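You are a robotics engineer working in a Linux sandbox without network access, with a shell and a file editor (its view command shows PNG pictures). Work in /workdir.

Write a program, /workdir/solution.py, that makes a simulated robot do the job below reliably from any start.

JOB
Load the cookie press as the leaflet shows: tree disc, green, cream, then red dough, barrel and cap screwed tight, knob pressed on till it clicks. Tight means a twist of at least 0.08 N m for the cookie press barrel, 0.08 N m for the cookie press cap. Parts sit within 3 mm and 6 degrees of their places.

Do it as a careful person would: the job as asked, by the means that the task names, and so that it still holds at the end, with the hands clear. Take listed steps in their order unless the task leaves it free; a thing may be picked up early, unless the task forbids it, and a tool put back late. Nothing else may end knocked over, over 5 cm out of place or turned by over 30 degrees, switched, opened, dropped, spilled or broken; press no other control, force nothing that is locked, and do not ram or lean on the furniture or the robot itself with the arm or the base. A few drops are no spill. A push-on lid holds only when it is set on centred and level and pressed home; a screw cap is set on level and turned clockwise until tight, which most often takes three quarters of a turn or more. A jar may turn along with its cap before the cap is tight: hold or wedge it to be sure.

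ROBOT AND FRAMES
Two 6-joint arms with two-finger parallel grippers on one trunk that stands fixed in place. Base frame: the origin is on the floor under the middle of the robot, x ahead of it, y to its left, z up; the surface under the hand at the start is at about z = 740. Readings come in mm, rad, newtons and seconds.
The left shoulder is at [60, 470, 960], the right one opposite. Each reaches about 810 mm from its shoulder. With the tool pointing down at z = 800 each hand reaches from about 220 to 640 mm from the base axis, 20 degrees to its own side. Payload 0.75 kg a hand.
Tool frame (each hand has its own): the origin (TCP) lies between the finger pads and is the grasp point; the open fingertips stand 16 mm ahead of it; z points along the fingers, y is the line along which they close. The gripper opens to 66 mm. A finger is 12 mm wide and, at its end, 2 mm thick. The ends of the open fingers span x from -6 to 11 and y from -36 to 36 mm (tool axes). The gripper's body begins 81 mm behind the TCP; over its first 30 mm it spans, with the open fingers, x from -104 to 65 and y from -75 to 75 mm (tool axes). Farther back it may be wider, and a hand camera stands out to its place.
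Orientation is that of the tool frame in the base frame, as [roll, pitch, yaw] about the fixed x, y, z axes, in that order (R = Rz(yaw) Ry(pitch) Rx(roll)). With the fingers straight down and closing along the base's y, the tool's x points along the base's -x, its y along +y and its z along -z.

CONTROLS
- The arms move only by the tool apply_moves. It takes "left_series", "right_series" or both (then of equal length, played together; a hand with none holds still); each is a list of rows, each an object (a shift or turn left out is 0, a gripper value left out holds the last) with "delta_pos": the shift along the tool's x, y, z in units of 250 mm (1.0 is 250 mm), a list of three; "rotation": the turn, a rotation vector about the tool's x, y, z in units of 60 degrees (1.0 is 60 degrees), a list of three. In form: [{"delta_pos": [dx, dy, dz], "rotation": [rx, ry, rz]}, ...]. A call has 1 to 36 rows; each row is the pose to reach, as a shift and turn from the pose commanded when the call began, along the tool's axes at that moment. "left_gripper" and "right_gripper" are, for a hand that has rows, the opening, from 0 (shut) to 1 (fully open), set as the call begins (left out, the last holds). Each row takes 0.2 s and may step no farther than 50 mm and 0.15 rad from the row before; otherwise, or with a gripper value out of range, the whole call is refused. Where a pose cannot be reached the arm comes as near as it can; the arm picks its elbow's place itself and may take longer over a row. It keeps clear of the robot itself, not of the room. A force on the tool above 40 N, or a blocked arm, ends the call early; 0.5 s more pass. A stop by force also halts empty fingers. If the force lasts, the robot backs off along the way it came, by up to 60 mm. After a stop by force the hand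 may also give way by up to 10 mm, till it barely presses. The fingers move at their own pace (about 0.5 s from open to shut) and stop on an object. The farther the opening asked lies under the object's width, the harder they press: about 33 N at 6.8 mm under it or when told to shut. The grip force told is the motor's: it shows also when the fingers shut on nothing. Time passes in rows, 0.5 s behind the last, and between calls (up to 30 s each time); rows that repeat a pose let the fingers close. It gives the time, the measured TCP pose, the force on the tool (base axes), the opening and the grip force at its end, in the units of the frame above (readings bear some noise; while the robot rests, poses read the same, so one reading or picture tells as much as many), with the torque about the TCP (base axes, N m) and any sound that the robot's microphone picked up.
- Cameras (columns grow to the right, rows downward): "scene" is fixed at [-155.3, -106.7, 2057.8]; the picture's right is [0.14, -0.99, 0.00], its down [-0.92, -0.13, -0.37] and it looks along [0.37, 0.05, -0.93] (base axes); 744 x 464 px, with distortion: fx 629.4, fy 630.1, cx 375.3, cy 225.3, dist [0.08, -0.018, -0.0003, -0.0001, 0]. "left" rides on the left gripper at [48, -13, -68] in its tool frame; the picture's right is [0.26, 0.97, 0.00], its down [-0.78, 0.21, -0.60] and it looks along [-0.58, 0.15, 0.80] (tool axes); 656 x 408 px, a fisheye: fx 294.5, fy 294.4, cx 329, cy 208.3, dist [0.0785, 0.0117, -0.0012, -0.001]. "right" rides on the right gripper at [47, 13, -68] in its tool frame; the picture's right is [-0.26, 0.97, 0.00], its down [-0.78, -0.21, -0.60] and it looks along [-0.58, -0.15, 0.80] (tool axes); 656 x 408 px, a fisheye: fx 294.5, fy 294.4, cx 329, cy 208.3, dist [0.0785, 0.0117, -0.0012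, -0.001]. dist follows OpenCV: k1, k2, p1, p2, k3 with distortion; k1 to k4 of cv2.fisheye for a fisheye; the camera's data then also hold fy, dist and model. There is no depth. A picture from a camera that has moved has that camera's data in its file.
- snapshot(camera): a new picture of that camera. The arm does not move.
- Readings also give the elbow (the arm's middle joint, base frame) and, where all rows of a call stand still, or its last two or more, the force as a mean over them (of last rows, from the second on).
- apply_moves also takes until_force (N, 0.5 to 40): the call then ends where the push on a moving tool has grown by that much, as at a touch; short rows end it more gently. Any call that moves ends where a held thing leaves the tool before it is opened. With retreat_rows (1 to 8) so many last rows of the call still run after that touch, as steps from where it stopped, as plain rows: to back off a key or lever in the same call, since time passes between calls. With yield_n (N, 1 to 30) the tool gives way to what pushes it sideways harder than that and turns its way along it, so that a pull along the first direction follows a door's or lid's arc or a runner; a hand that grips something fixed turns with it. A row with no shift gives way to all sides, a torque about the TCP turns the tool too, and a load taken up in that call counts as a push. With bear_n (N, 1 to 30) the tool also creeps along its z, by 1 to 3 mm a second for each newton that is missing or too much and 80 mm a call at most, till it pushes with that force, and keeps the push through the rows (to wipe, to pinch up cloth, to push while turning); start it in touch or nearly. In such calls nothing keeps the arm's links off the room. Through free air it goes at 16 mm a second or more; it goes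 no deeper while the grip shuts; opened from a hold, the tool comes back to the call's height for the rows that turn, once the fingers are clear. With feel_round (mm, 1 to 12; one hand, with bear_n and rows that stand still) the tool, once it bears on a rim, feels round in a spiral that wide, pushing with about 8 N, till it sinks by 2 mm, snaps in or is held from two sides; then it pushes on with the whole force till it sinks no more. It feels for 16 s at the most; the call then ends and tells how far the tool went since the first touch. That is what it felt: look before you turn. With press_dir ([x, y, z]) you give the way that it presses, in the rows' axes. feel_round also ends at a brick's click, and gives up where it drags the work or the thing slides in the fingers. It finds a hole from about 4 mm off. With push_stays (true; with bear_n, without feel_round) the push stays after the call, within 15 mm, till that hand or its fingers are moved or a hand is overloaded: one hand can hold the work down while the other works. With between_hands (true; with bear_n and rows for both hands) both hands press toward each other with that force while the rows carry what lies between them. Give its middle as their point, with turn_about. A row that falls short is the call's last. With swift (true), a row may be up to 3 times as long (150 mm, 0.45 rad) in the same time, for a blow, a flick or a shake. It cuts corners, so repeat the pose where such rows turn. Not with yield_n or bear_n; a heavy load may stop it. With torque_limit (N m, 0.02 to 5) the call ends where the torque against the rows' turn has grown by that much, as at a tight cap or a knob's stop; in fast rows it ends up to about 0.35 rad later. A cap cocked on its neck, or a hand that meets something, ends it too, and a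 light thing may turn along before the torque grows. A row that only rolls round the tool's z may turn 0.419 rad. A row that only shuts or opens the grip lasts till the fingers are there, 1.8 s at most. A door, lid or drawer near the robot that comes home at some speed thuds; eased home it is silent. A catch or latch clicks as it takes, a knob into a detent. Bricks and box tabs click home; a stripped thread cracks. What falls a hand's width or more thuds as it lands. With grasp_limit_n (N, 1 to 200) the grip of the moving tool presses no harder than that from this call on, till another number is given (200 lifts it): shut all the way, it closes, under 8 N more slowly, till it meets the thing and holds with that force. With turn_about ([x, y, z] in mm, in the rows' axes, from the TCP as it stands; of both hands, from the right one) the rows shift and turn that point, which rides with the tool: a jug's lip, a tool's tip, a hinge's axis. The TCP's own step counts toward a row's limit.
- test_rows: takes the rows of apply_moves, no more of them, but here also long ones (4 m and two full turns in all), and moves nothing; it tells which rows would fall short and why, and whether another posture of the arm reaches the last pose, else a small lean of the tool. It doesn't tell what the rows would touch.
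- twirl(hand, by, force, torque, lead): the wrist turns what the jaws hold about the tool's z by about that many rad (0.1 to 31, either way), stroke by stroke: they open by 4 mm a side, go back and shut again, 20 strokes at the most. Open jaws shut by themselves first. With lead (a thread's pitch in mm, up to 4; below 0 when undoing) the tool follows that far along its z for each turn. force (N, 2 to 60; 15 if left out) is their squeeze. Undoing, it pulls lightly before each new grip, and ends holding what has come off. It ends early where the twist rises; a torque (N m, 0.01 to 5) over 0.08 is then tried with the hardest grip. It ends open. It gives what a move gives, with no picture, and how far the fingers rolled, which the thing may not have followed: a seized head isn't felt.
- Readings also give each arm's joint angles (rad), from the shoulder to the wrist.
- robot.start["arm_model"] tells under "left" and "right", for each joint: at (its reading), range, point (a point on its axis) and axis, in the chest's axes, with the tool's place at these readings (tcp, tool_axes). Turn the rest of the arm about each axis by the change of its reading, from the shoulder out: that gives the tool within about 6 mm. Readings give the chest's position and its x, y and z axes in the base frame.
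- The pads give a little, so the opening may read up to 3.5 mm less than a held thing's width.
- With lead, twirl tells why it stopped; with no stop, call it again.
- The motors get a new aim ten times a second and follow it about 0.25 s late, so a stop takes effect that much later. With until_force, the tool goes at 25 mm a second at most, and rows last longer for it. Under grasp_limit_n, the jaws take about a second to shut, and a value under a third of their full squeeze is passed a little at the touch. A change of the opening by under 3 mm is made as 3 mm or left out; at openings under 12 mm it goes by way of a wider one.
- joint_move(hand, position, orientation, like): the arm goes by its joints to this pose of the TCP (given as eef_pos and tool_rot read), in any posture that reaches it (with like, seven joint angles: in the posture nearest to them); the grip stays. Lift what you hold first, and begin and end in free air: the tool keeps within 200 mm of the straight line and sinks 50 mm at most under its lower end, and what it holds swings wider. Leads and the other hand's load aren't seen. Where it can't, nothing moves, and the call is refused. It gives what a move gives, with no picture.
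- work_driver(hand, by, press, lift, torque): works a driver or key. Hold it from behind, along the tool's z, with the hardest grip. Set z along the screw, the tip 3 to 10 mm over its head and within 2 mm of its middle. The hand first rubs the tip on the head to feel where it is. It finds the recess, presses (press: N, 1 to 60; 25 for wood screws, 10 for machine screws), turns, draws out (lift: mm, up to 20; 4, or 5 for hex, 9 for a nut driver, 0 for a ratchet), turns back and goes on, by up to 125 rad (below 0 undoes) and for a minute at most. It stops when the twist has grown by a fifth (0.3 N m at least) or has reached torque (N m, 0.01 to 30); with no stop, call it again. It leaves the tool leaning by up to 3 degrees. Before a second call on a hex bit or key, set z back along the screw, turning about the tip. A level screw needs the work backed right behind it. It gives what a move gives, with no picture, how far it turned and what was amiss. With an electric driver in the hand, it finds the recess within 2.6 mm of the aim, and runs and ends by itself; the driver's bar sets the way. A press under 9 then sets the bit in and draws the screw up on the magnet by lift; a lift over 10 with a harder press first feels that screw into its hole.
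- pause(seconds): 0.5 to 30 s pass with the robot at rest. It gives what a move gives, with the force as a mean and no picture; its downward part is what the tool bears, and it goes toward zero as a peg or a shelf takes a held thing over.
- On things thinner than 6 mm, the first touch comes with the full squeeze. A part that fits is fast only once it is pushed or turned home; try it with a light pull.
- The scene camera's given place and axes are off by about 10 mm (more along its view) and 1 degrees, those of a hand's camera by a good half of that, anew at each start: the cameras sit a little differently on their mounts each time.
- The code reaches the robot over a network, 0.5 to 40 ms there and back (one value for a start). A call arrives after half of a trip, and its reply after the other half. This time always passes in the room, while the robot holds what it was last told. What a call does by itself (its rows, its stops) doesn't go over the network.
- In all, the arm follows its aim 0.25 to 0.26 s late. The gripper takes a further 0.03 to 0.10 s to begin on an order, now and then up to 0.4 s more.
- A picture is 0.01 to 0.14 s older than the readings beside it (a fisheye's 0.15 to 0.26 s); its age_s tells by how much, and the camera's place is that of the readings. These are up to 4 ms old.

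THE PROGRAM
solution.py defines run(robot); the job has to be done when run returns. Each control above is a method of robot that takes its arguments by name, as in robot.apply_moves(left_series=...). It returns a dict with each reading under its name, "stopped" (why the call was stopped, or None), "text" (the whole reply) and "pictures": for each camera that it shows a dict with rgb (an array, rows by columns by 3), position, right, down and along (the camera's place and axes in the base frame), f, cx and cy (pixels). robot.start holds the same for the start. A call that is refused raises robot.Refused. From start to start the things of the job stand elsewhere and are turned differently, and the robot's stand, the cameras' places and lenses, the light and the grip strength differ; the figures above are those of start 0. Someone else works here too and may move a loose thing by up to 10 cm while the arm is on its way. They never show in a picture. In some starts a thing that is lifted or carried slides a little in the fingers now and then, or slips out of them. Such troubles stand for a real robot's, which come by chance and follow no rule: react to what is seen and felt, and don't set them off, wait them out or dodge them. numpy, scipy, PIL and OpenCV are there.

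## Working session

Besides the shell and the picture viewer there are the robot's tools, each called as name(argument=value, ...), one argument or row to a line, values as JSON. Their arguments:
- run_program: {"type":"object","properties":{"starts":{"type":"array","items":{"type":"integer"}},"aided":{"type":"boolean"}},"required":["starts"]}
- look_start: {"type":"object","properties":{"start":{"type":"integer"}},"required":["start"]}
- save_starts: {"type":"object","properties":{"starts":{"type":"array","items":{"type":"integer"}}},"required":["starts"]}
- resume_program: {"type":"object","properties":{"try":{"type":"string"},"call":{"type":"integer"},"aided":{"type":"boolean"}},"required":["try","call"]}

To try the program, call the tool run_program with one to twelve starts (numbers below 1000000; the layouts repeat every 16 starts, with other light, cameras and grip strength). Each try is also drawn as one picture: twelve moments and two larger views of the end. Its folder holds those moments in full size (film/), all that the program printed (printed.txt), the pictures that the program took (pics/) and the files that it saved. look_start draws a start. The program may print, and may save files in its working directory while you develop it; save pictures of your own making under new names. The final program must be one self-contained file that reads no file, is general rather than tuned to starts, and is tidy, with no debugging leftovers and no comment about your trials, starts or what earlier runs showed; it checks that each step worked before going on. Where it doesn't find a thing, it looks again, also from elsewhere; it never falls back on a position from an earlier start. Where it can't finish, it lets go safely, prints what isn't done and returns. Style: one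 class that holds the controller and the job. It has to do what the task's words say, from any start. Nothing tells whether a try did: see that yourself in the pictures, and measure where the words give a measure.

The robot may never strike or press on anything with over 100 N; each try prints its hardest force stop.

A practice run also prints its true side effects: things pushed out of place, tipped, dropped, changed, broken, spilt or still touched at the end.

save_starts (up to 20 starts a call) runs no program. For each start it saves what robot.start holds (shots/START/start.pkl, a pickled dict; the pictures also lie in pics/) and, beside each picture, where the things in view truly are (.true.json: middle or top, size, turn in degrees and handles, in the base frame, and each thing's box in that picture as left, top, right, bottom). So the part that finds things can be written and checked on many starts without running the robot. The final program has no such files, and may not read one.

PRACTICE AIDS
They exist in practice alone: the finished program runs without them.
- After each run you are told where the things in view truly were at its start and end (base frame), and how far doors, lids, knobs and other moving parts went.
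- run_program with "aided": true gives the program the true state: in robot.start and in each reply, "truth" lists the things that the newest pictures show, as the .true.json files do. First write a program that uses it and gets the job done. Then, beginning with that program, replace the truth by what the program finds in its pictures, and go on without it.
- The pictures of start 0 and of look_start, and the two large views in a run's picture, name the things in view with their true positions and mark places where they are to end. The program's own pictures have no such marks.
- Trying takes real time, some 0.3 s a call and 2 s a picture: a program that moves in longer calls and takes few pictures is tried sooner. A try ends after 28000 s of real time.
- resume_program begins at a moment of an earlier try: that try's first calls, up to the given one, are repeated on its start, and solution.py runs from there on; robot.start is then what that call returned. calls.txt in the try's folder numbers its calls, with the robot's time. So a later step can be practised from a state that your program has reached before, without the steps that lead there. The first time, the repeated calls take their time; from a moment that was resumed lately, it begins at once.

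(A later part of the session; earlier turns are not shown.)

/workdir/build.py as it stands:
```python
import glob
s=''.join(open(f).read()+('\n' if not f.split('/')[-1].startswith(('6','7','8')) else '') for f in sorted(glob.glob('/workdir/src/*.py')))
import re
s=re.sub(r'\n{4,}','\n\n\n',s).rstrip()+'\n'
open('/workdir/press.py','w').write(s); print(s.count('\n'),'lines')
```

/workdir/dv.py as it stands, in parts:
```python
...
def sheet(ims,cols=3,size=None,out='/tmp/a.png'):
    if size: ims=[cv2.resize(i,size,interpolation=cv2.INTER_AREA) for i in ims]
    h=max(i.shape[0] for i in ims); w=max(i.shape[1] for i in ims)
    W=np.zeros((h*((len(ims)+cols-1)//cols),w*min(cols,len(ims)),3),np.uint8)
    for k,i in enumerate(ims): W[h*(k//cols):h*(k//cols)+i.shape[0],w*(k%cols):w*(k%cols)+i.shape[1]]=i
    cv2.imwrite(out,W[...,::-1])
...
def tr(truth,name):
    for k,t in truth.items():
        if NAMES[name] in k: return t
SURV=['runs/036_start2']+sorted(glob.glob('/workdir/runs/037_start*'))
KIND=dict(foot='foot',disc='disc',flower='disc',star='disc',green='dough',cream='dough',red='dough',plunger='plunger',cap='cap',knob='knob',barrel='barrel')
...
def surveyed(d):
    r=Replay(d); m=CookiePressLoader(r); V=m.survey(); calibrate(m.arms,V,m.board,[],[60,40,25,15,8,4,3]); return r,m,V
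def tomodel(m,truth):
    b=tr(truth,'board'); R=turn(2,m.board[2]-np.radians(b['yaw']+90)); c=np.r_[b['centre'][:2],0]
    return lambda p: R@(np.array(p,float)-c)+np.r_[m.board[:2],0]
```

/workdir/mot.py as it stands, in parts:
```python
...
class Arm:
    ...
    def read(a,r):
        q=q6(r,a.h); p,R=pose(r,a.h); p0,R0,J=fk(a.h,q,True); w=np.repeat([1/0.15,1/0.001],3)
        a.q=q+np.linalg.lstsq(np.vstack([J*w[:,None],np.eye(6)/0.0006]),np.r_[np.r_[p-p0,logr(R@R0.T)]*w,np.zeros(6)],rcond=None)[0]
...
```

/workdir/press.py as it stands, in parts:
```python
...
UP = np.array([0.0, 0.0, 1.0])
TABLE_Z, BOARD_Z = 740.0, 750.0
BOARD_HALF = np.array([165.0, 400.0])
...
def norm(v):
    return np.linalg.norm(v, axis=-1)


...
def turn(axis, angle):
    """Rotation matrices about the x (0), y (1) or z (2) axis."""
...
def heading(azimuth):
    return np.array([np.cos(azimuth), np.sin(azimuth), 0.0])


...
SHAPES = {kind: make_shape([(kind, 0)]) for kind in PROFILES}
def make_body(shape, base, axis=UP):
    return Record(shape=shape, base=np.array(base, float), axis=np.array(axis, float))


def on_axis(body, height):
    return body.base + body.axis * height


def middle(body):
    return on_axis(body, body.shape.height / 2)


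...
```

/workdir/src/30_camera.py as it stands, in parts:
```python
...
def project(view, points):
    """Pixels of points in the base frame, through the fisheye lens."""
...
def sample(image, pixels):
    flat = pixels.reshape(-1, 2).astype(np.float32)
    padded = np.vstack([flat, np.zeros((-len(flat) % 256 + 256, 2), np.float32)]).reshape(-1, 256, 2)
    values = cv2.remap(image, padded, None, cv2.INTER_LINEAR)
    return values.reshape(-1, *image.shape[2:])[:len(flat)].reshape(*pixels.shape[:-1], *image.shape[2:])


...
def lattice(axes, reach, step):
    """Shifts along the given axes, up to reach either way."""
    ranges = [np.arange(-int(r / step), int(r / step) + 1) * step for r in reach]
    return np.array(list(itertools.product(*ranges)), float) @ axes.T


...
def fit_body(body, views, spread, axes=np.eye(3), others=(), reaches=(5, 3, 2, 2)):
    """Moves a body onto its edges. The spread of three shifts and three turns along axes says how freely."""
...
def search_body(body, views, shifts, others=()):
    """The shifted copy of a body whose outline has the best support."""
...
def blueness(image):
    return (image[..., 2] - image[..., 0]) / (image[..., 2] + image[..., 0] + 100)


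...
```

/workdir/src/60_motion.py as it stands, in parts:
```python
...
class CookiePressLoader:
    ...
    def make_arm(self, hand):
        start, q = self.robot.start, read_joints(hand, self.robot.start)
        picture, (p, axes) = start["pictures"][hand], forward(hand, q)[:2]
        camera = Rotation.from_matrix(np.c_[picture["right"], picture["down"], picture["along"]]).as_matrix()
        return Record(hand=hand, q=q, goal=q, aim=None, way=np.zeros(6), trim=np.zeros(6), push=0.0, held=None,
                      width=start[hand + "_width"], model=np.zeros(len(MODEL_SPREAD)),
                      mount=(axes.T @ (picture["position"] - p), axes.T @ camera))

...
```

```bash
cd /workdir; cat > src/40_find.py <<'E'
# ---------------------------------------------------------------- finding parts

# Each part's shape and its tint: log red/green, log blue/green and log green against the board's blue.
PARTS = {"disc": ("disc", (-0.66, -0.28, 4.86)), "flower": ("disc", (0.67, 0.04, 4.3)),
         "star": ("disc", (0.0, -0.7, 5.1)), "green": ("dough", (-0.32, -0.31, 4.89)),
         "red": ("dough", (0.49, 0.09, 4.51)), "foot": ("foot", (0.15, -0.15, 4.25)),
         "cap": ("cap", (0.24, -0.24, 4.47)), "knob": ("knob", (-0.09, 0.11, 4.09)),
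         "plunger": ("plunger", (-0.12, 0.09, 5.17)), "cream": ("dough", (-0.11, -0.05, 5.22)),
         "barrel": ("barrel", (-0.18, 0.15, 4.83))}
BOARD_RGB = np.array([80.0, 115.0, 160.0])
PEDESTAL = 10.0
# Angles between a part's axis and the vertical at which it can rest, the likeliest first.
RESTS = {"foot": (0, np.pi, 1.84), "disc": (0,), "barrel": (np.pi / 2, 0), "dough": (0, np.pi / 2),
         "plunger": (0, 1.726), "cap": (0, np.pi, np.pi / 2), "knob": (0, np.pi, 1.27)}


def on_board(board, point, margin=0.0):
    local = (point[..., :2] - board[:2]) @ turn(2, board[2])[:2, :2]
    return (abs(local) < BOARD_HALF - margin).all(-1)


def depth_below(shape, axis):
    """How far a shape with this axis reaches below its middle."""
    r, z = np.vstack(shape.profiles)[:, :2].T
    return (r * norm(axis[:2]) - (z - shape.height / 2) * axis[2]).max()


def resting(shape, spot, floor, tilt=0.0, azimuth=0.0):
    """A body that rests on a floor at that height, with its middle over the spot."""
    axis = heading(azimuth) * np.sin(tilt) + UP * np.cos(tilt)
    return make_body(shape, np.r_[spot[:2], floor + depth_below(shape, axis)] - axis * shape.height / 2, axis)


def shows(view, point):
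    """Whether a point lies in the picture, even if behind a finger."""
    return (abs(project(view, point) - view.c) < [310, 195]).all(-1)


def tints(views, board, points):
    """The tint of each point: its median over the views that see it, each balanced on the board's blue."""
    patches, seen = lattice(turn(2, board[2]), (150, 380, 0), 15) + np.r_[board[:2], BOARD_Z], []
    for view in views:
        pixels = project(view, patches)
        blue = sample(view.image, pixels)[sample(view.free, pixels) > 0]
        blue = blue[blueness(blue) > 0.06]
        if len(blue) > 20:
            view.arm.balance = BOARD_RGB / np.median(blue, 0)
        pixels = project(view, points)
        seen.append(np.where(sample(view.free, pixels)[..., None] > 0, sample(view.image, pixels) * view.arm.balance, np.inf))
    ranked = np.sort(seen, 0)
    count = np.isfinite(ranked).sum(0, keepdims=True)
    rgb = np.log(np.take_along_axis(ranked, count // 2, 0)[0].clip(0, 1e4) + 15)
    return np.stack([rgb[..., 0] - rgb[..., 1], rgb[..., 2] - rgb[..., 1], rgb[..., 1]], -1)


def likeness(tint, name):
    spread = (0.06, 0.06, 0.15) if name in ("barrel", "cream", "plunger") else (0.13, 0.11, 0.3)
    return np.exp(-0.5 * norm((tint - PARTS[name][1]) / spread) ** 2)


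def tint_map(views, board):
    """Tints over the board and the table round it, at the height of the parts."""
    grid = np.stack(np.meshgrid(np.arange(-240, 235, 3.0), np.arange(-520, 520, 3.0), 767.0, indexing="ij"), -1)[:, :, 0]
    grid = grid @ turn(2, board[2]).T + np.r_[board[:2], 0]
    return grid, tints(views, board, grid)


def likely_spots(name, grid, tint, taken):
    """Up to three spots that have the part's tint, away from the bodies that are known."""
    score = likeness(tint, name)
    for body in taken:
        for height in np.linspace(0, body.shape.height, 7):
            score[norm(grid[..., :2] - on_axis(body, height)[:2]) < body.shape.radius + 3] = 0
    score, spots = cv2.GaussianBlur(score, (0, 0), 5.0 if name in ("foot", "barrel") else 3.0), []
    least = max(0.4 * score.max(), 0.08)
    while len(spots) < 3 and score.max() > least:
        spots.append(grid[np.unravel_index(score.argmax(), score.shape)])
        score[norm(grid - spots[-1]) < 45] = 0
    return spots


def level_axes(body):
    """Axes whose z is up and whose x lies under the body's own axis."""
    return turn(2, np.arctan2(body.axis[1], body.axis[0]))


def settle_fit(body, views, others, reaches=(5, 3, 2, 2)):
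    """Fits a body that rests on something; one that stands on an end is held upright."""
    tilt = 0.002 if abs(body.axis[2]) > 0.999 else 0.1
    return fit_body(body, views, (10, 10, 0.7 + 10 * tilt, 0.002 if tilt < 0.1 else 0.2, tilt, 0.2), level_axes(body),
                    others, reaches)


def rest_at(name, spot, views, board, others):
    """The resting pose near a spot that best explains the pictures."""
    kind = PARTS[name][0]
    shape, best = SHAPES[kind], None
    views = sorted((v for v in views if sample(v.free, project(v, spot))), key=lambda v: norm(v.eye - spot))[:6]
    floors = [BOARD_Z + PEDESTAL, BOARD_Z, TABLE_Z] if kind == "disc" else [BOARD_Z, TABLE_Z]
    if on_board(board, spot, 30):
        floors.pop()
    for tilt in RESTS[kind] + (() if on_board(board, spot, 30) else (0.5,)):
        whole = np.pi if tilt == np.pi / 2 and kind in ("barrel", "dough") else 2 * np.pi
        found = []
        for azimuth in np.arange(0, whole, 9.0 / shape.height + 0.07) if np.sin(tilt) > 0.01 else [0.0]:
            body = resting(shape, spot, floors[0], tilt, azimuth)
            shifts = lattice(level_axes(body), (14 + 0.4 * shape.height * np.sin(tilt), 14, 0), 2.0)
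            shifts = np.vstack([shifts + UP * (floor - floors[0]) for floor in floors])
            found.append(search_body(body, views, shifts))
        for body in sorted(found, key=lambda b: -b.support)[:2]:
            body = settle_fit(body, views, others)
            if best is None or body.match > best.match + 0.02:
                best = body
        if best.match > 0.55:
            break
    return best


def find_part(name, views, board, chart, others):
    """The best body for a part among the spots of its tint, or None."""
    found = [rest_at(name, spot, views, board, others) for spot in likely_spots(name, *chart, others)]
    return max(found, key=lambda body: body.match, default=None)
E
sed -i 's/width=start\[hand + "_width"\], model/width=start[hand + "_width"], balance=np.ones(3), model/' src/60_motion.py
python3 build.py
cat > /tmp/t3.py <<'E'
from dv import *
for d in SURV[int(sys.argv[1])::2]:
    r,m,V=surveyed(d); T=tomodel(m,r.truth); t0=time.time()
    ch=tint_map(V,m.board); P={}; out=[]
    for n in PARTS:
        t1=time.time(); sp=likely_spots(n,*ch,P.values()); F=[rest_at(n,s,V,m.board,list(P.values())) for s in sp]
        if not F: out.append(n+' NONE'); continue
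        F.sort(key=lambda b:-b.match); b=P[n]=F[0]; t=tr(r.truth,n); e=middle(b)-T(t['centre'])
        tl=np.degrees(np.arccos(b.axis[2]))
        out.append('%s %.2f%s e%.0f%s%s'%(n[:4],b.match,'/%.2f'%F[1].match if len(F)>1 else '',norm(e),' t%d/%d'%(tl,t['tilt']) if max(tl,t['tilt'])>3 else '',' %.0fs'%(time.time()-t1) if time.time()-t1>2 else ''))
    print(d[-3:],'%.0fs'%(time.time()-t0),' | '.join(out),flush=True)
E
./py /tmp/t3.py 0 > /tmp/o0 2>&1 & ./py /tmp/t3.py 1 > /tmp/o1 2>&1; wait; cat /tmp/o0 /tmp/o1
```

```text
779 lines
Traceback (most recent call last):
  File "/tmp/t3.py", line 6, in <module>
    t1=time.time(); sp=likely_spots(n,*ch,P.values()); F=[rest_at(n,s,V,m.board,list(P.values())) for s in sp]
                                                          ~~~~~~~^^^^^^^^^^^^^^^^^^^^^^^^^^^^^^^^
  File "/workdir/press.py", line 605, in rest_at
    views = sorted((v for v in views if sample(v.free, project(v, spot))), key=lambda v: norm(v.eye - spot))[:6]
            ~~~~~~^^^^^^^^^^^^^^^^^^^^^^^^^^^^^^^^^^^^^^^^^^^^^^^^^^^^^^^^^^^^^^^^^^^^^^^^^^^^^^^^^^^^^^^^^^
  File "/workdir/press.py", line 605, in <genexpr>
    views = sorted((v for v in views if sample(v.free, project(v, spot))), key=lambda v: norm(v.eye - spot))[:6]
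                                        ~~~~~~^^^^^^^^^^^^^^^^^^^^^^^^^^
  File "/workdir/press.py", line 334, in sample
    return values.reshape(-1, *image.shape[2:])[:len(flat)].reshape(*pixels.shape[:-1], *image.shape[2:])
           ~~~~~~~~~~~~~~~~~~~~~~~~~~~~~~~~~~~~~~~~~~~~~~~~~~~~~~~~^^^^^^^^^^^^^^^^^^^^^^^^^^^^^^^^^^^^^^
TypeError: reshape() takes exactly 1 argument (0 given)
Traceback (most recent call last):
  File "/tmp/t3.py", line 6, in <module>
    t1=time.time(); sp=likely_spots(n,*ch,P.values()); F=[rest_at(n,s,V,m.board,list(P.values())) for s in sp]
                                                          ~~~~~~~^^^^^^^^^^^^^^^^^^^^^^^^^^^^^^^^
  File "/workdir/press.py", line 605, in rest_at
    views = sorted((v for v in views if sample(v.free, project(v, spot))), key=lambda v: norm(v.eye - spot))[:6]
            ~~~~~~^^^^^^^^^^^^^^^^^^^^^^^^^^^^^^^^^^^^^^^^^^^^^^^^^^^^^^^^^^^^^^^^^^^^^^^^^^^^^^^^^^^^^^^^^^
  File "/workdir/press.py", line 605, in <genexpr>
    views = sorted((v for v in views if sample(v.free, project(v, spot))), key=lambda v: norm(v.eye - spot))[:6]
                                        ~~~~~~^^^^^^^^^^^^^^^^^^^^^^^^^^
  File "/workdir/press.py", line 334, in sample
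    return values.reshape(-1, *image.shape[2:])[:len(flat)].reshape(*pixels.shape[:-1], *image.shape[2:])
           ~~~~~~~~~~~~~~~~~~~~~~~~~~~~~~~~~~~~~~~~~~~~~~~~~~~~~~~~^^^^^^^^^^^^^^^^^^^^^^^^^^^^^^^^^^^^^^
TypeError: reshape() takes exactly 1 argument (0 given)
```

```bash
cd /workdir; sed -i 's/reshape(\*pixels.shape\[:-1\], \*image.shape\[2:\])/reshape(pixels.shape[:-1] + image.shape[2:])/' src/30_camera.py; python3 build.py; ./py /tmp/t3.py 0 > /tmp/o0 2>&1 & ./py /tmp/t3.py 1 > /tmp/o1 2>&1; wait; cat /tmp/o0 /tmp/o1
```

```text
779 lines
rt2 60s disc 0.75 e2 | flow 0.75/0.31 e2 | star 0.83 e2 | gree 0.78 e2 t21/26 | red 0.83 e2 | foot 0.60/0.32 e2 5s | cap 0.63 e2 | knob 0.62/0.27 e1 3s | plun 0.40/0.37 e153 t98/0 29s | crea 0.39/0.28 e188 t88/0 3s | barr 0.44/0.43 e3 t89/90 18s
t35 54s disc 0.65 e1 | flow 0.74/0.28 e2 | star 0.76 e2 | gree 0.62 e2 | red 0.60 e2 | foot 0.52/0.45 e2 7s | cap 0.64/0.36 e0 5s | knob 0.63 e2 | plun 0.45/0.35 e274 t99/0 27s | crea 0.66/0.32 e1 | barr 0.42/0.40 e3 t89/90 13s
t37 48s disc 0.78 e3 | flow 0.74/0.29 e3 | star 0.81 e3 | gree 0.76 e2 | red 0.87 e2 | foot 0.50/0.37 e282 t118/0 8s | cap 0.65/0.27 e2 5s | knob 0.63/0.21 e3 3s | plun 0.39/0.39 e100 t103/0 25s | crea 0.76 e3 | barr 0.39/0.35 e3 t88/90 6s
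t40 43s disc 0.73 e1 | flow 0.78 e1 | star 0.79 e2 | gree 0.73 e3 | red 0.75 e2 | foot 0.68/0.54 e1 7s | cap 0.63/0.37 e1 2s | knob 0.70/0.30 e2 2s | plun 0.34/0.33 e94 t95/0 26s | crea 0.76/0.40 e2 | barr 0.54 e4 t90/90 3s
t42 50s disc 0.73 e3 | flow 0.79/0.31 e2 | star 0.80 e3 | gree 0.74 e3 | red 0.68 e1 | foot 0.35/0.30 e19 t107/0 5s | cap 0.61/0.37 e3 3s | knob 0.65/0.23 e2 3s | plun 0.46/0.44 e275 t92/0 23s | crea 0.55 e1 | barr 0.58/0.55 e3 t89/90 15s
t46 30s disc 0.71 e3 | flow 0.78/0.50 e3 | star 0.76 e3 | gree 0.74 e1 | red 0.68 e2 t27/28 | foot 0.66/0.34 e1 4s | cap 0.70/0.36 e1 | knob 0.63/0.33 e1 | plun 0.38/0.34 e161 t99/0 17s | crea 0.76 e1 | barr 0.44/0.42 e2 t88/90 6s
t33 52s disc 0.74 e1 | flow 0.77/0.29 e1 | star 0.80 e2 | gree 0.77 e2 | red 0.85 e1 | foot 0.66/0.25 e1 6s | cap 0.61/0.25 e1 3s | knob 0.66/0.21 e2 | plun 0.43/0.37 e269 t93/0 21s | crea 0.73/0.35 e1 | barr 0.50/0.42 e3 t89/90 18s
t36 42s disc 0.71 e2 | flow 0.80/0.30 e2 | star 0.77 e3 | gree 0.66 e3 | red 0.79 e1 | foot 0.65/0.55 e1 5s | cap 0.70/0.40 e2 5s | knob 0.70/0.62 e543 t72/0 | plun 0.34/0.33 e134 t92/0 20s | crea 0.71 e1 | barr 0.38/0.37 e2 t88/90 9s
t38 47s disc 0.68 e3 | flow 0.70 e2 | star 0.72 e3 | gree 0.72 e4 | red 0.80 e2 | foot 0.54/0.28 e273 t120/0 11s | cap 0.68/0.27 e1 5s | knob 0.68/0.26 e3 3s | plun 0.51/0.51 e174 t95/0 19s | crea 0.40/0.27 e168 t88/0 3s | barr 0.45/0.44 e7 t90/90 5s
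t41 70s disc 0.67 e2 | flow 0.75/0.28 e2 | star 0.79 e3 | gree 0.75 e1 | red 0.87 e2 | foot 0.61/0.56 e0 3s | cap 0.66/0.42 e1 5s | knob 0.55/0.26 e3 | plun 0.39/0.34 e231 t103/0 23s | crea 0.73/0.22 e1 2s | barr 0.40/0.39 e2 t88/90 34s
t45 41s disc 0.72 e2 | flow 0.81/0.43 e2 | star 0.86 e3 | gree 0.69 e1 | red 0.78 e2 t33/31 | foot 0.68/0.25 e2 5s | cap 0.58 e1 | knob 0.61/0.33 e2 | plun 0.40/0.36 e230 t94/0 19s | crea 0.72 e1 | barr 0.41/0.36 e3 t91/90 14s
t47 42s disc 0.72 e2 | flow 0.78/0.35 e2 | star 0.84 e2 | gree 0.71 e1 | red 0.73 e1 t90/90 | foot 0.66/0.36 e1 5s | cap 0.64/0.42 e2 2s | knob 0.65/0.35 e1 | plun 0.48/0.38 e222 t30/0 24s | crea 0.72 e2 | barr 0.46/0.44 e2 t88/90 8s
```

```bash
cd /workdir; python3 - <<'E'
s=open('src/40_find.py').read()
s=s.replace('np.arange(-240, 235, 3.0)','np.arange(-240, 181, 3.0)')
s=s.replace('''    found = [rest_at(name, spot, views, board, others) for spot in likely_spots(name, *chart, others)]
    return max(found, key=lambda body: body.match, default=None)
''','''    best = None
    for spot in likely_spots(name, *chart, others):
        body = rest_at(name, spot, views, board, others)
        if best is None or body.match > best.match + 0.05:
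            best = body
        if best.match > sure_match(name):
            break
    return best if best is not None and best.match > 0.65 * sure_match(name) else None
''')
s=s.replace('''        if best.match > 0.55:''','''        if best.match > sure_match(name):''')
s=s.replace('''def rest_at(''','''def sure_match(name):
    """The share of its outline that a part shows when it is well found; the clear barrel shows less."""
    return 0.36 if name in ("barrel", "press") else 0.5


def rest_at(''')
s=s.replace("score = likeness(tint, name)","score = likeness(tint, name)").replace("cv2.GaussianBlur(score, (0, 0), 5.0 if name in (\"foot\", \"barrel\") else 3.0), []","cv2.GaussianBlur(score, (0, 0), 5.0 if name in (\"foot\", \"barrel\") else 3.0, borderType=cv2.BORDER_CONSTANT), []")
open('src/40_find.py','w').write(s)
E
python3 build.py
cat > /tmp/t3.py <<'E'
from dv import *
for d in SURV[int(sys.argv[1])::2]:
    r,m,V=surveyed(d); T=tomodel(m,r.truth); t0=time.time()
    ch=tint_map(V,m.board); P={}; out=[]
    for n in PARTS:
        t1=time.time(); b=find_part(n,V,m.board,ch,list(P.values()))
        if not b: out.append(n+' NONE'); continue
        P[n]=b; t=tr(r.truth,n); e=middle(b)-T(t['centre'])
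        tl=np.degrees(np.arccos(b.axis[2]))
        if n=='barrel': out.append('yaw %.0f'%((np.degrees(np.arctan2(b.axis[1],b.axis[0]))-t['yaw'])%180-90)+str(e))
        out.append('%s %.2f e%.0f%s%s'%(n[:4],b.match,norm(e),' t%d/%d'%(tl,t['tilt']) if max(tl,t['tilt'])>3 else '',' %.0fs'%(time.time()-t1) if time.time()-t1>2 else ''))
    print(d[-3:],'%.0fs'%(time.time()-t0),' | '.join(out[3:]),flush=True)
E
./py /tmp/t3.py 0 > /tmp/o0 2>&1 & ./py /tmp/t3.py 1 > /tmp/o1 2>&1; wait; cat /tmp/o0 /tmp/o1
```

```text
790 lines
rt2 10s gree 0.54 e2 t87/26 | red 0.83 e2 | foot 0.60 e2 4s | cap 0.63 e2 | knob 0.62 e1 | plun 0.75 e2 | crea 0.39 e188 t88/0 2s | yaw 1[ 0.7 -1.2  2.1] | barr 0.44 e2 t89/90 3s
t35 4s gree 0.62 e2 | red 0.60 e2 | foot 0.52 e2 | cap 0.64 e0 | knob 0.63 e2 | plun 0.66 e3 | crea 0.66 e1 | yaw 1[ 1.  -1.5  1.8] | barr 0.42 e3 t89/90 3s
t37 8s gree 0.76 e2 | red 0.87 e2 | foot 0.35 e415 t108/0 5s | cap 0.65 e2 | knob 0.63 e3 | plun 0.78 e2 | crea 0.76 e3 | yaw 2[ 3.4 -0.2  0.9] | barr 0.39 e3 t88/90 3s
t40 4s gree 0.73 e3 | red 0.75 e2 | foot 0.68 e1 | cap 0.63 e1 | knob 0.70 e2 | plun 0.69 e2 | crea 0.76 e2 | yaw -0[ 0.4 -1.1  3.3] | barr 0.54 e4 t90/90 3s
t42 9s gree 0.74 e3 | red 0.68 e1 | foot NONE | cap 0.61 e3 | knob 0.65 e2 | plun 0.77 e4 | crea 0.55 e1 | yaw -2[-0.3  2.5  1.9] | barr 0.58 e3 t89/90 3s
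t46 5s gree 0.74 e1 | red 0.68 e2 t27/28 | foot 0.66 e1 | cap 0.70 e1 | knob 0.63 e1 | plun 0.80 e3 | crea 0.76 e1 | yaw -1[ 1.2 -1.2  1.5] | barr 0.44 e2 t88/90 3s
t33 4s gree 0.77 e2 | red 0.85 e1 | foot 0.66 e1 | cap 0.61 e1 | knob 0.66 e2 | plun 0.76 e2 | crea 0.73 e1 | yaw 1[ 0.4 -1.   2.4] | barr 0.42 e3 t89/90 3s
t36 4s gree 0.66 e3 | red 0.79 e1 | foot 0.65 e1 | cap 0.70 e2 | knob 0.62 e2 | plun 0.72 e1 | crea 0.71 e1 | yaw 2[ 0.8 -0.7  1.3] | barr 0.37 e2 t88/90 3s
t38 15s gree 0.72 e4 | red 0.80 e2 | foot 0.42 e3 7s | cap 0.68 e1 | knob 0.68 e3 | plun 0.68 e2 3s | crea 0.40 e168 t88/0 2s | yaw 0[-4.5  3.1  3.6] | barr 0.45 e7 t90/90 3s
t41 7s gree 0.75 e1 | red 0.87 e2 | foot 0.61 e0 | cap 0.66 e1 | knob 0.55 e3 | plun 0.71 e2 | crea 0.73 e1 | yaw 1[-1.1 -1.9  1.6] | barr 0.39 e3 t88/90 5s
t45 5s gree 0.69 e1 | red 0.78 e2 t33/31 | foot 0.68 e2 | cap 0.58 e1 | knob 0.61 e2 | plun 0.82 e1 | crea 0.72 e1 | yaw 0[-0.1  2.8  0.5] | barr 0.41 e3 t91/90 3s
t47 4s gree 0.71 e1 | red 0.73 e1 t90/90 | foot 0.66 e1 | cap 0.64 e2 | knob 0.65 e1 | plun 0.78 e2 | crea 0.72 e2 | yaw 1[ 0.7 -1.6  1. ] | barr 0.44 e2 t88/90 3s
```

```bash
cd /workdir; python3 - <<'E'
s=open('src/40_find.py').read()
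s=s.replace('"cream": ("dough", (-0.11, -0.05, 5.22))','"cream": ("dough", (-0.12, -0.02, 5.2))')
s=s.replace('spread = (0.06, 0.06, 0.15) if name','spread = (0.075, 0.08, 0.17) if name')
s=s.replace('''(14 + 0.4 * shape.height * np.sin(tilt), 14, 0), 2.0)''','''(reach + 0.35 * shape.height * np.sin(tilt), reach, 0), 2.0)''')
s=s.replace('''    shape, best = SHAPES[kind], None
''','''    shape, best, reach = SHAPES[kind], None, 28 if kind == "foot" else 14
''')
s=s.replace('''        if best.match > sure_match(name):
            break
    return best

''','''        if best.match > sure_match(name) + (0 if on_board(board, spot, 30) else 0.2):
            break
    return best

''')
s=s.replace('max(0.4 * score.max(), 0.08)','max(0.25 * score.max(), 0.06)').replace('len(spots) < 3','len(spots) < 5').replace('Up to three spots','Up to five spots')
open('src/40_find.py','w').write(s)
E
python3 build.py;./py /tmp/t3.py 0 > /tmp/o0 2>&1 & ./py /tmp/t3.py 1 > /tmp/o1 2>&1; wait; cat /tmp/o0 /tmp/o1
```

```text
790 lines
rt2 22s gree 0.78 e2 t21/26 | red 0.83 e2 | foot 0.62 e2 11s | cap 0.63 e2 2s | knob 0.62 e1 | plun 0.75 e2 | crea 0.39 e188 t91/0 4s | yaw 1[ 0.7 -1.1  2.2] | barr 0.43 e3 t89/90 3s
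t35 6s gree 0.62 e2 | red 0.60 e2 | foot 0.52 e2 | cap 0.64 e0 | knob 0.63 e2 | plun 0.66 e3 | crea 0.66 e1 | yaw 1[ 1.  -1.5  1.8] | barr 0.42 e2 t89/90 3s
t37 11s gree 0.76 e2 | red 0.87 e2 | foot 0.69 e1 7s | cap 0.65 e2 | knob 0.63 e3 | plun 0.78 e2 | crea 0.76 e3 | yaw 2[ 3.4 -0.2  0.9] | barr 0.39 e3 t88/90 3s
t40 11s gree 0.73 e3 | red 0.75 e2 | foot 0.68 e1 | cap 0.63 e1 | knob 0.70 e2 | plun 0.68 e2 7s | crea 0.76 e2 | yaw -0[ 0.4 -1.1  3.3] | barr 0.54 e4 t90/90 2s
t42 8s gree 0.74 e3 | red 0.68 e1 | foot 0.64 e2 3s | cap 0.61 e3 | knob 0.65 e2 | plun 0.71 e4 | crea 0.55 e1 | yaw -2[-0.3  2.5  1.9] | barr 0.58 e3 t89/90 3s
t46 4s gree 0.74 e1 | red 0.68 e2 t27/28 | foot 0.66 e1 | cap 0.70 e1 | knob 0.63 e1 | plun 0.80 e3 | crea 0.76 e1 | yaw -1[ 1.6 -1.1  0.9] | barr 0.43 e2 t88/90 2s
t33 4s gree 0.77 e2 | red 0.85 e1 | foot 0.66 e1 | cap 0.61 e1 | knob 0.66 e2 | plun 0.76 e2 | crea 0.73 e1 | yaw 1[ 0.4 -1.   2.4] | barr 0.42 e3 t89/90 2s
t36 5s gree 0.66 e3 | red 0.79 e1 | foot 0.65 e1 | cap 0.70 e2 | knob 0.62 e2 | plun 0.72 e1 | crea 0.71 e1 | yaw 1[ 1.1 -1.   0.7] | barr 0.37 e2 t88/90 3s
t38 23s gree 0.72 e4 | red 0.80 e2 | foot 0.65 e0 17s | cap 0.68 e1 | knob 0.68 e3 | plun 0.68 e2 3s | crea 0.73 e2 | yaw 1[-4.7  2.9  2.4] | barr 0.42 e6 t91/90 2s
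t41 14s gree 0.75 e1 | red 0.87 e2 | foot 0.61 e0 2s | cap 0.66 e1 | knob 0.55 e3 | plun 0.71 e2 | crea 0.73 e1 | yaw 1[-1.1 -1.9  1.6] | barr 0.39 e3 t88/90 10s
t45 5s gree 0.69 e1 | red 0.78 e2 t33/31 | foot 0.68 e2 | cap 0.58 e1 | knob 0.61 e2 | plun 0.82 e1 | crea 0.72 e1 | yaw 0[-0.1  2.8  0.5] | barr 0.41 e3 t91/90 2s
t47 5s gree 0.71 e1 | red 0.73 e1 t90/90 | foot 0.66 e1 | cap 0.64 e2 | knob 0.65 e1 | plun 0.78 e2 | crea 0.72 e2 | yaw 1[ 0.7 -1.6  1. ] | barr 0.44 e2 t88/90 2s
```

```bash
cd /workdir; cat > /tmp/t4.py <<'E'
from dv import *
np.set_printoptions(precision=2)
ims=[]
for d in (SURV[0],SURV[5],SURV[3]):
    r,m,V=surveyed(d); T=tomodel(m,r.truth)
    g,t=tint_map(V,m.board)
    for n in ('cream','foot'):
        c=T(tr(r.truth,n)['centre']); i=np.unravel_index(norm(g-c).argmin(),g.shape[:2]); print(n,t[i],c,likely_spots(n,g,t,[]))
        ims.append(cv2.resize(np.dstack([likeness(t,n)*255]*3).astype(np.uint8)[::-1,::-1],None,fx=2,fy=2))
sheet(ims,cols=2)
E
./py /tmp/t4.py
```

```text
cream [-0.18  0.1   5.06] [ 446.92 -199.65  764.  ] [array([ 581.91, -195.92,  767.  ]), array([ 333.76, -356.25,  767.  ]), array([ 584.67, -150.91,  767.  ]), array([ 331.  , -401.27,  767.  ]), array([581.36, -93.92, 767.  ])]
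foot [-0.28  0.3   4.41] [500.7   28.65 764.  ] [array([ 546.21, -253.11,  767.  ]), array([ 201.17, -245.96,  767.  ]), array([478.69,  31.53, 767.  ]), array([200.11, -47.96, 767.  ]), array([523.7 ,  28.77, 767.  ])]
cream [-0.14  0.07  5.15] [ 578.47 -268.52  764.  ] [array([ 583.5, -274.5,  767. ]), array([ 709.44, -258.99,  767.  ]), array([ 467.05, -412.96,  767.  ]), array([415.63, 444.84, 767.  ]), array([ 706.7, -325. ,  767. ])]
foot [-0.3   0.31  4.41] [556.45 -11.6  764.  ] [array([ 328.37, -242.51,  767.  ]), array([ 328.07, -167.51,  767.  ]), array([534.51, -25.69, 767.  ]), array([ 598.71, -328.44,  767.  ]), array([ 324.87, -116.52,  767.  ])]
cream [-0.09 -0.09  5.26] [ 443.43 -356.23  764.  ] [array([ 447.62, -363.14,  767.  ]), array([ 523.16, -276.61,  767.  ]), array([378.89, 159.3 , 767.  ]), array([ 609.62, -364.15,  767.  ]), array([379.43, 246.3 , 767.  ])]
foot [-0.27  0.29  4.39] [ 425.69 -111.41  764.  ] [array([413.31, -92.92, 767.  ]), array([ 431.05, -135.03,  767.  ]), array([ 560.16, -117.84,  767.  ]), array([237.67, 124.19, 767.  ]), array([ 246.29, -415.88,  767.  ])]
```

```bash
cd /workdir; python3 - <<'E'
s=open('src/40_find.py').read()
a=s.index('def tints('); b=s.index('    ranked = np.sort')
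s=s[:a]+'''def find_balance(views, board):
    """Gains that give the board its known colour in one camera, where there is no glare on it."""
    patches = lattice(turn(2, board[2]), (150, 380, 0), 15) + np.r_[board[:2], BOARD_Z]
    colours = np.vstack([sample(v.image, project(v, patches))[sample(v.free, project(v, patches)) > 0] for v in views])
    return BOARD_RGB / np.median(colours[blueness(colours) > np.percentile(blueness(colours), 60)], 0)


def tints(views, points):
    """The tint of each point: its median over the views that see it."""
    seen = []
    for view in views:
        pixels = project(view, points)
        seen.append(np.where(sample(view.free, pixels)[..., None] > 0, sample(view.image, pixels) * view.arm.balance, np.inf))
'''+s[b:]
s=s.replace('tints(views, board, grid)','tints(views, grid)')
s=s.replace('''    score, spots = cv2.GaussianBlur(score, (0, 0), 5.0 if name in ("foot", "barrel") else 3.0, borderType=cv2.BORDER_CONSTANT), []
''','''    size = 6.0 if name in ("foot", "barrel") else 3.0
    score, spots = cv2.GaussianBlur(score, (0, 0), size) - cv2.GaussianBlur(score, (0, 0), 3 * size), []
''').replace('max(0.25 * score.max(), 0.06)','max(0.25 * score.max(), 0.03)')
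open('src/40_find.py','w').write(s)
s=open('dv.py').read()
s=s.replace("[60,40,25,15,8,4,3]); return r,m,V","[60,40,25,15,8,4,3]); [setattr(a,'balance',find_balance([v for v in V if v.arm is a],m.board)) for a in m.arms]; return r,m,V")
open('dv.py','w').write(s)
E
python3 build.py; cat > /tmp/t2.py <<'E'
from dv import *
S={}
for d in SURV:
    r,m,V=surveyed(d); T=tomodel(m,r.truth)
    for n in list(KIND)+['board','wood']:
        if n=='wood': c=np.r_[m.board[:2]+[0,450],740]
        elif n=='board': c=np.r_[m.board[:2]+[-130,150],750]
        else: c=T(tr(r.truth,n)['centre']); c[2]=767
        rr=dict(foot=26,disc=17,flower=19,star=18,cap=18).get(n,10)
        G=c+np.array([heading(a)*rr for a in np.arange(0,6.28,.3)])
        S.setdefault(n,[]).append(np.median(tints(V,G),0))
np.set_printoptions(precision=2)
for n,v in S.items(): v=np.array(v); print(n,v.mean(0),v.std(0),v.min(0),v.max(0))
E
./py /tmp/t2.py
```

```text
793 lines
foot [ 0.09 -0.06  4.18] [0.03 0.02 0.02] [ 0.04 -0.11  4.14] [ 0.17 -0.03  4.21]
disc [-0.61 -0.27  4.87] [0.03 0.04 0.02] [-0.66 -0.31  4.84] [-0.55 -0.18  4.9 ]
flower [0.66 0.03 4.35] [0.05 0.02 0.03] [0.59 0.   4.3 ] [0.75 0.07 4.41]
star [ 0.03 -0.69  5.1 ] [0.05 0.13 0.03] [-0.09 -0.89  5.03] [ 0.09 -0.43  5.14]
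green [-0.31 -0.33  4.92] [0.01 0.02 0.06] [-0.33 -0.37  4.82] [-0.29 -0.31  5.03]
cream [-0.08 -0.06  5.2 ] [0.05 0.05 0.06] [-0.18 -0.11  5.07] [-0.01  0.07  5.28]
red [0.51 0.07 4.53] [0.07 0.01 0.06] [0.37 0.06 4.39] [0.6  0.09 4.61]
plunger [-0.09  0.08  5.15] [0.02 0.01 0.04] [-0.14  0.06  5.09] [-0.07  0.1   5.2 ]
cap [ 0.25 -0.25  4.47] [0.04 0.04 0.16] [ 0.12 -0.3   4.26] [ 0.29 -0.16  4.9 ]
knob [-0.07  0.1   4.12] [0.01 0.01 0.07] [-0.09  0.09  4.01] [-0.05  0.11  4.28]
barrel [-0.15  0.14  4.82] [0.03 0.04 0.03] [-0.19  0.04  4.77] [-0.08  0.18  4.91]
board [-0.3  0.3  4.9] [0.01 0.01 0.02] [-0.32  0.28  4.86] [-0.28  0.31  4.92]
wood [ 0.04 -0.14  4.98] [0.02 0.02 0.03] [ 0.   -0.17  4.94] [ 0.06 -0.12  5.02]
```

```bash
cd /workdir; python3 - <<'E'
s=open('src/40_find.py').read()
s=s.replace('(-0.66, -0.28, 4.86)','(-0.61, -0.27, 4.87)').replace('(-0.12, -0.02, 5.2)','(-0.11, -0.02, 5.2)').replace('(-0.12, 0.09, 5.17)','(-0.09, 0.08, 5.17)').replace('(-0.18, 0.15, 4.83)','(-0.15, 0.14, 4.82)').replace('(-0.09, 0.11, 4.09)','(-0.07, 0.1, 4.1)')
open('src/40_find.py','w').write(s)
E
python3 build.py;./py /tmp/t3.py 0 > /tmp/o0 2>&1 & ./py /tmp/t3.py 1 > /tmp/o1 2>&1; wait; cat /tmp/o0 /tmp/o1
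```

```text
793 lines
rt2 10s gree 0.78 e2 t21/26 | red 0.83 e2 | foot 0.62 e2 3s | cap 0.68 e2 | knob 0.62 e1 | plun 0.75 e2 | crea 0.76 e2 2s | yaw 1[ 0.7 -1.2  2.1] | barr 0.44 e2 t89/90 3s
t35 6s gree 0.62 e2 | red 0.60 e2 | foot 0.52 e2 | cap 0.64 e0 | knob 0.63 e2 | plun 0.66 e3 | crea 0.66 e1 | yaw 1[ 1.  -1.5  1.8] | barr 0.42 e2 t89/90 3s
t37 5s gree 0.76 e2 | red 0.86 e2 | foot 0.69 e1 | cap 0.65 e2 | knob 0.63 e3 | plun 0.78 e2 | crea 0.75 e3 | yaw 2[ 3.4 -0.2  0.9] | barr 0.39 e4 t88/90 3s
t40 11s gree 0.73 e3 | red 0.75 e2 | foot 0.68 e1 | cap 0.63 e1 | knob 0.70 e2 | plun 0.68 e2 7s | crea 0.76 e2 | yaw -0[ 0.4 -1.1  3.3] | barr 0.54 e4 t90/90 2s
t42 5s gree 0.73 e3 | red 0.68 e1 | foot 0.64 e2 | cap 0.61 e3 | knob 0.65 e2 | plun 0.77 e4 | crea 0.55 e1 | yaw -2[-0.3  2.5  1.9] | barr 0.58 e3 t89/90 3s
t46 5s gree 0.74 e1 | red 0.68 e2 t27/28 | foot 0.65 e1 | cap 0.70 e1 | knob 0.63 e1 | plun 0.80 e3 | crea 0.76 e1 | yaw -1[ 1.7 -0.7  1.1] | barr 0.42 e2 t88/90 3s
t33 4s gree 0.77 e2 | red 0.86 e1 | foot 0.66 e1 | cap 0.61 e1 | knob 0.66 e2 | plun 0.74 e2 | crea 0.73 e1 | yaw 1[-0.4 -0.7  3.4] | barr 0.42 e3 t88/90 2s
t36 5s gree 0.66 e3 | red 0.79 e1 | foot 0.65 e1 | cap 0.70 e2 | knob 0.63 e2 | plun 0.72 e1 | crea 0.71 e1 | yaw 1[ 0.9 -1.   1. ] | barr 0.37 e2 t88/90 2s
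t38 23s gree 0.72 e3 | red 0.80 e2 | foot 0.64 e1 17s | cap 0.68 e1 | knob 0.68 e3 | plun 0.68 e2 3s | crea 0.73 e2 | yaw 0[-4.5  3.1  3.6] | barr 0.45 e7 t90/90 3s
t41 14s gree 0.75 e1 | red 0.87 e2 | foot 0.62 e0 3s | cap 0.66 e1 | knob 0.55 e3 | plun 0.71 e2 | crea 0.73 e1 | yaw 1[-1.1 -1.9  1.6] | barr 0.39 e3 t88/90 10s
t45 5s gree 0.69 e1 | red 0.78 e2 t33/31 | foot 0.67 e2 | cap 0.58 e1 | knob 0.61 e2 | plun 0.82 e1 | crea 0.72 e1 | yaw 0[-0.1  2.8  0.6] | barr 0.41 e3 t91/90 2s
t47 5s gree 0.71 e1 | red 0.73 e1 t90/90 | foot 0.66 e1 | cap 0.64 e2 | knob 0.65 e1 | plun 0.77 e2 | crea 0.72 e2 | yaw 1[ 0.7 -1.6  1. ] | barr 0.44 e2 t88/90 2s
```

```bash
cd /workdir; cat > /tmp/t5.py <<'E'
from dv import *
r,m,V=surveyed(SURV[-1]); print(m.board, tr(r.truth,'red'))
ims=[]
for z in (640,690,740,790):
    G=np.stack(np.meshgrid(np.arange(300,-100,-1.5),np.arange(600,-600,-1.5),z*1.,indexing='ij'),-1)[:,:,0]
    t=tints(V,G); im=np.clip((np.exp(t[...,2])-15)*2,0,255).astype(np.uint8); im=np.dstack([im]*3)
    for x in (0,100,200): im[int((300-x)/1.5),::6]=(255,255,0)
    cv2.putText(im,str(z),(5,15),0,.5,(255,0,0)); ims.append(im)
ims+= [cv2.resize(np.clip(V[i].image*1.8,0,255).astype(np.uint8),(800,498))[:267] for i in (2,5)]
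sheet(ims,cols=2)
E
./py /tmp/t5.py
```

```text
[403.8  53.4   0. ] {'name': 'chilled red dough', 'centre': [210.0, -142.0, 758.0], 'size': [37.0, 36.0, 28.0], 'yaw': 89.0, 'tilt': 90, 'foot_top_z': [736.0, 781.0]}
```

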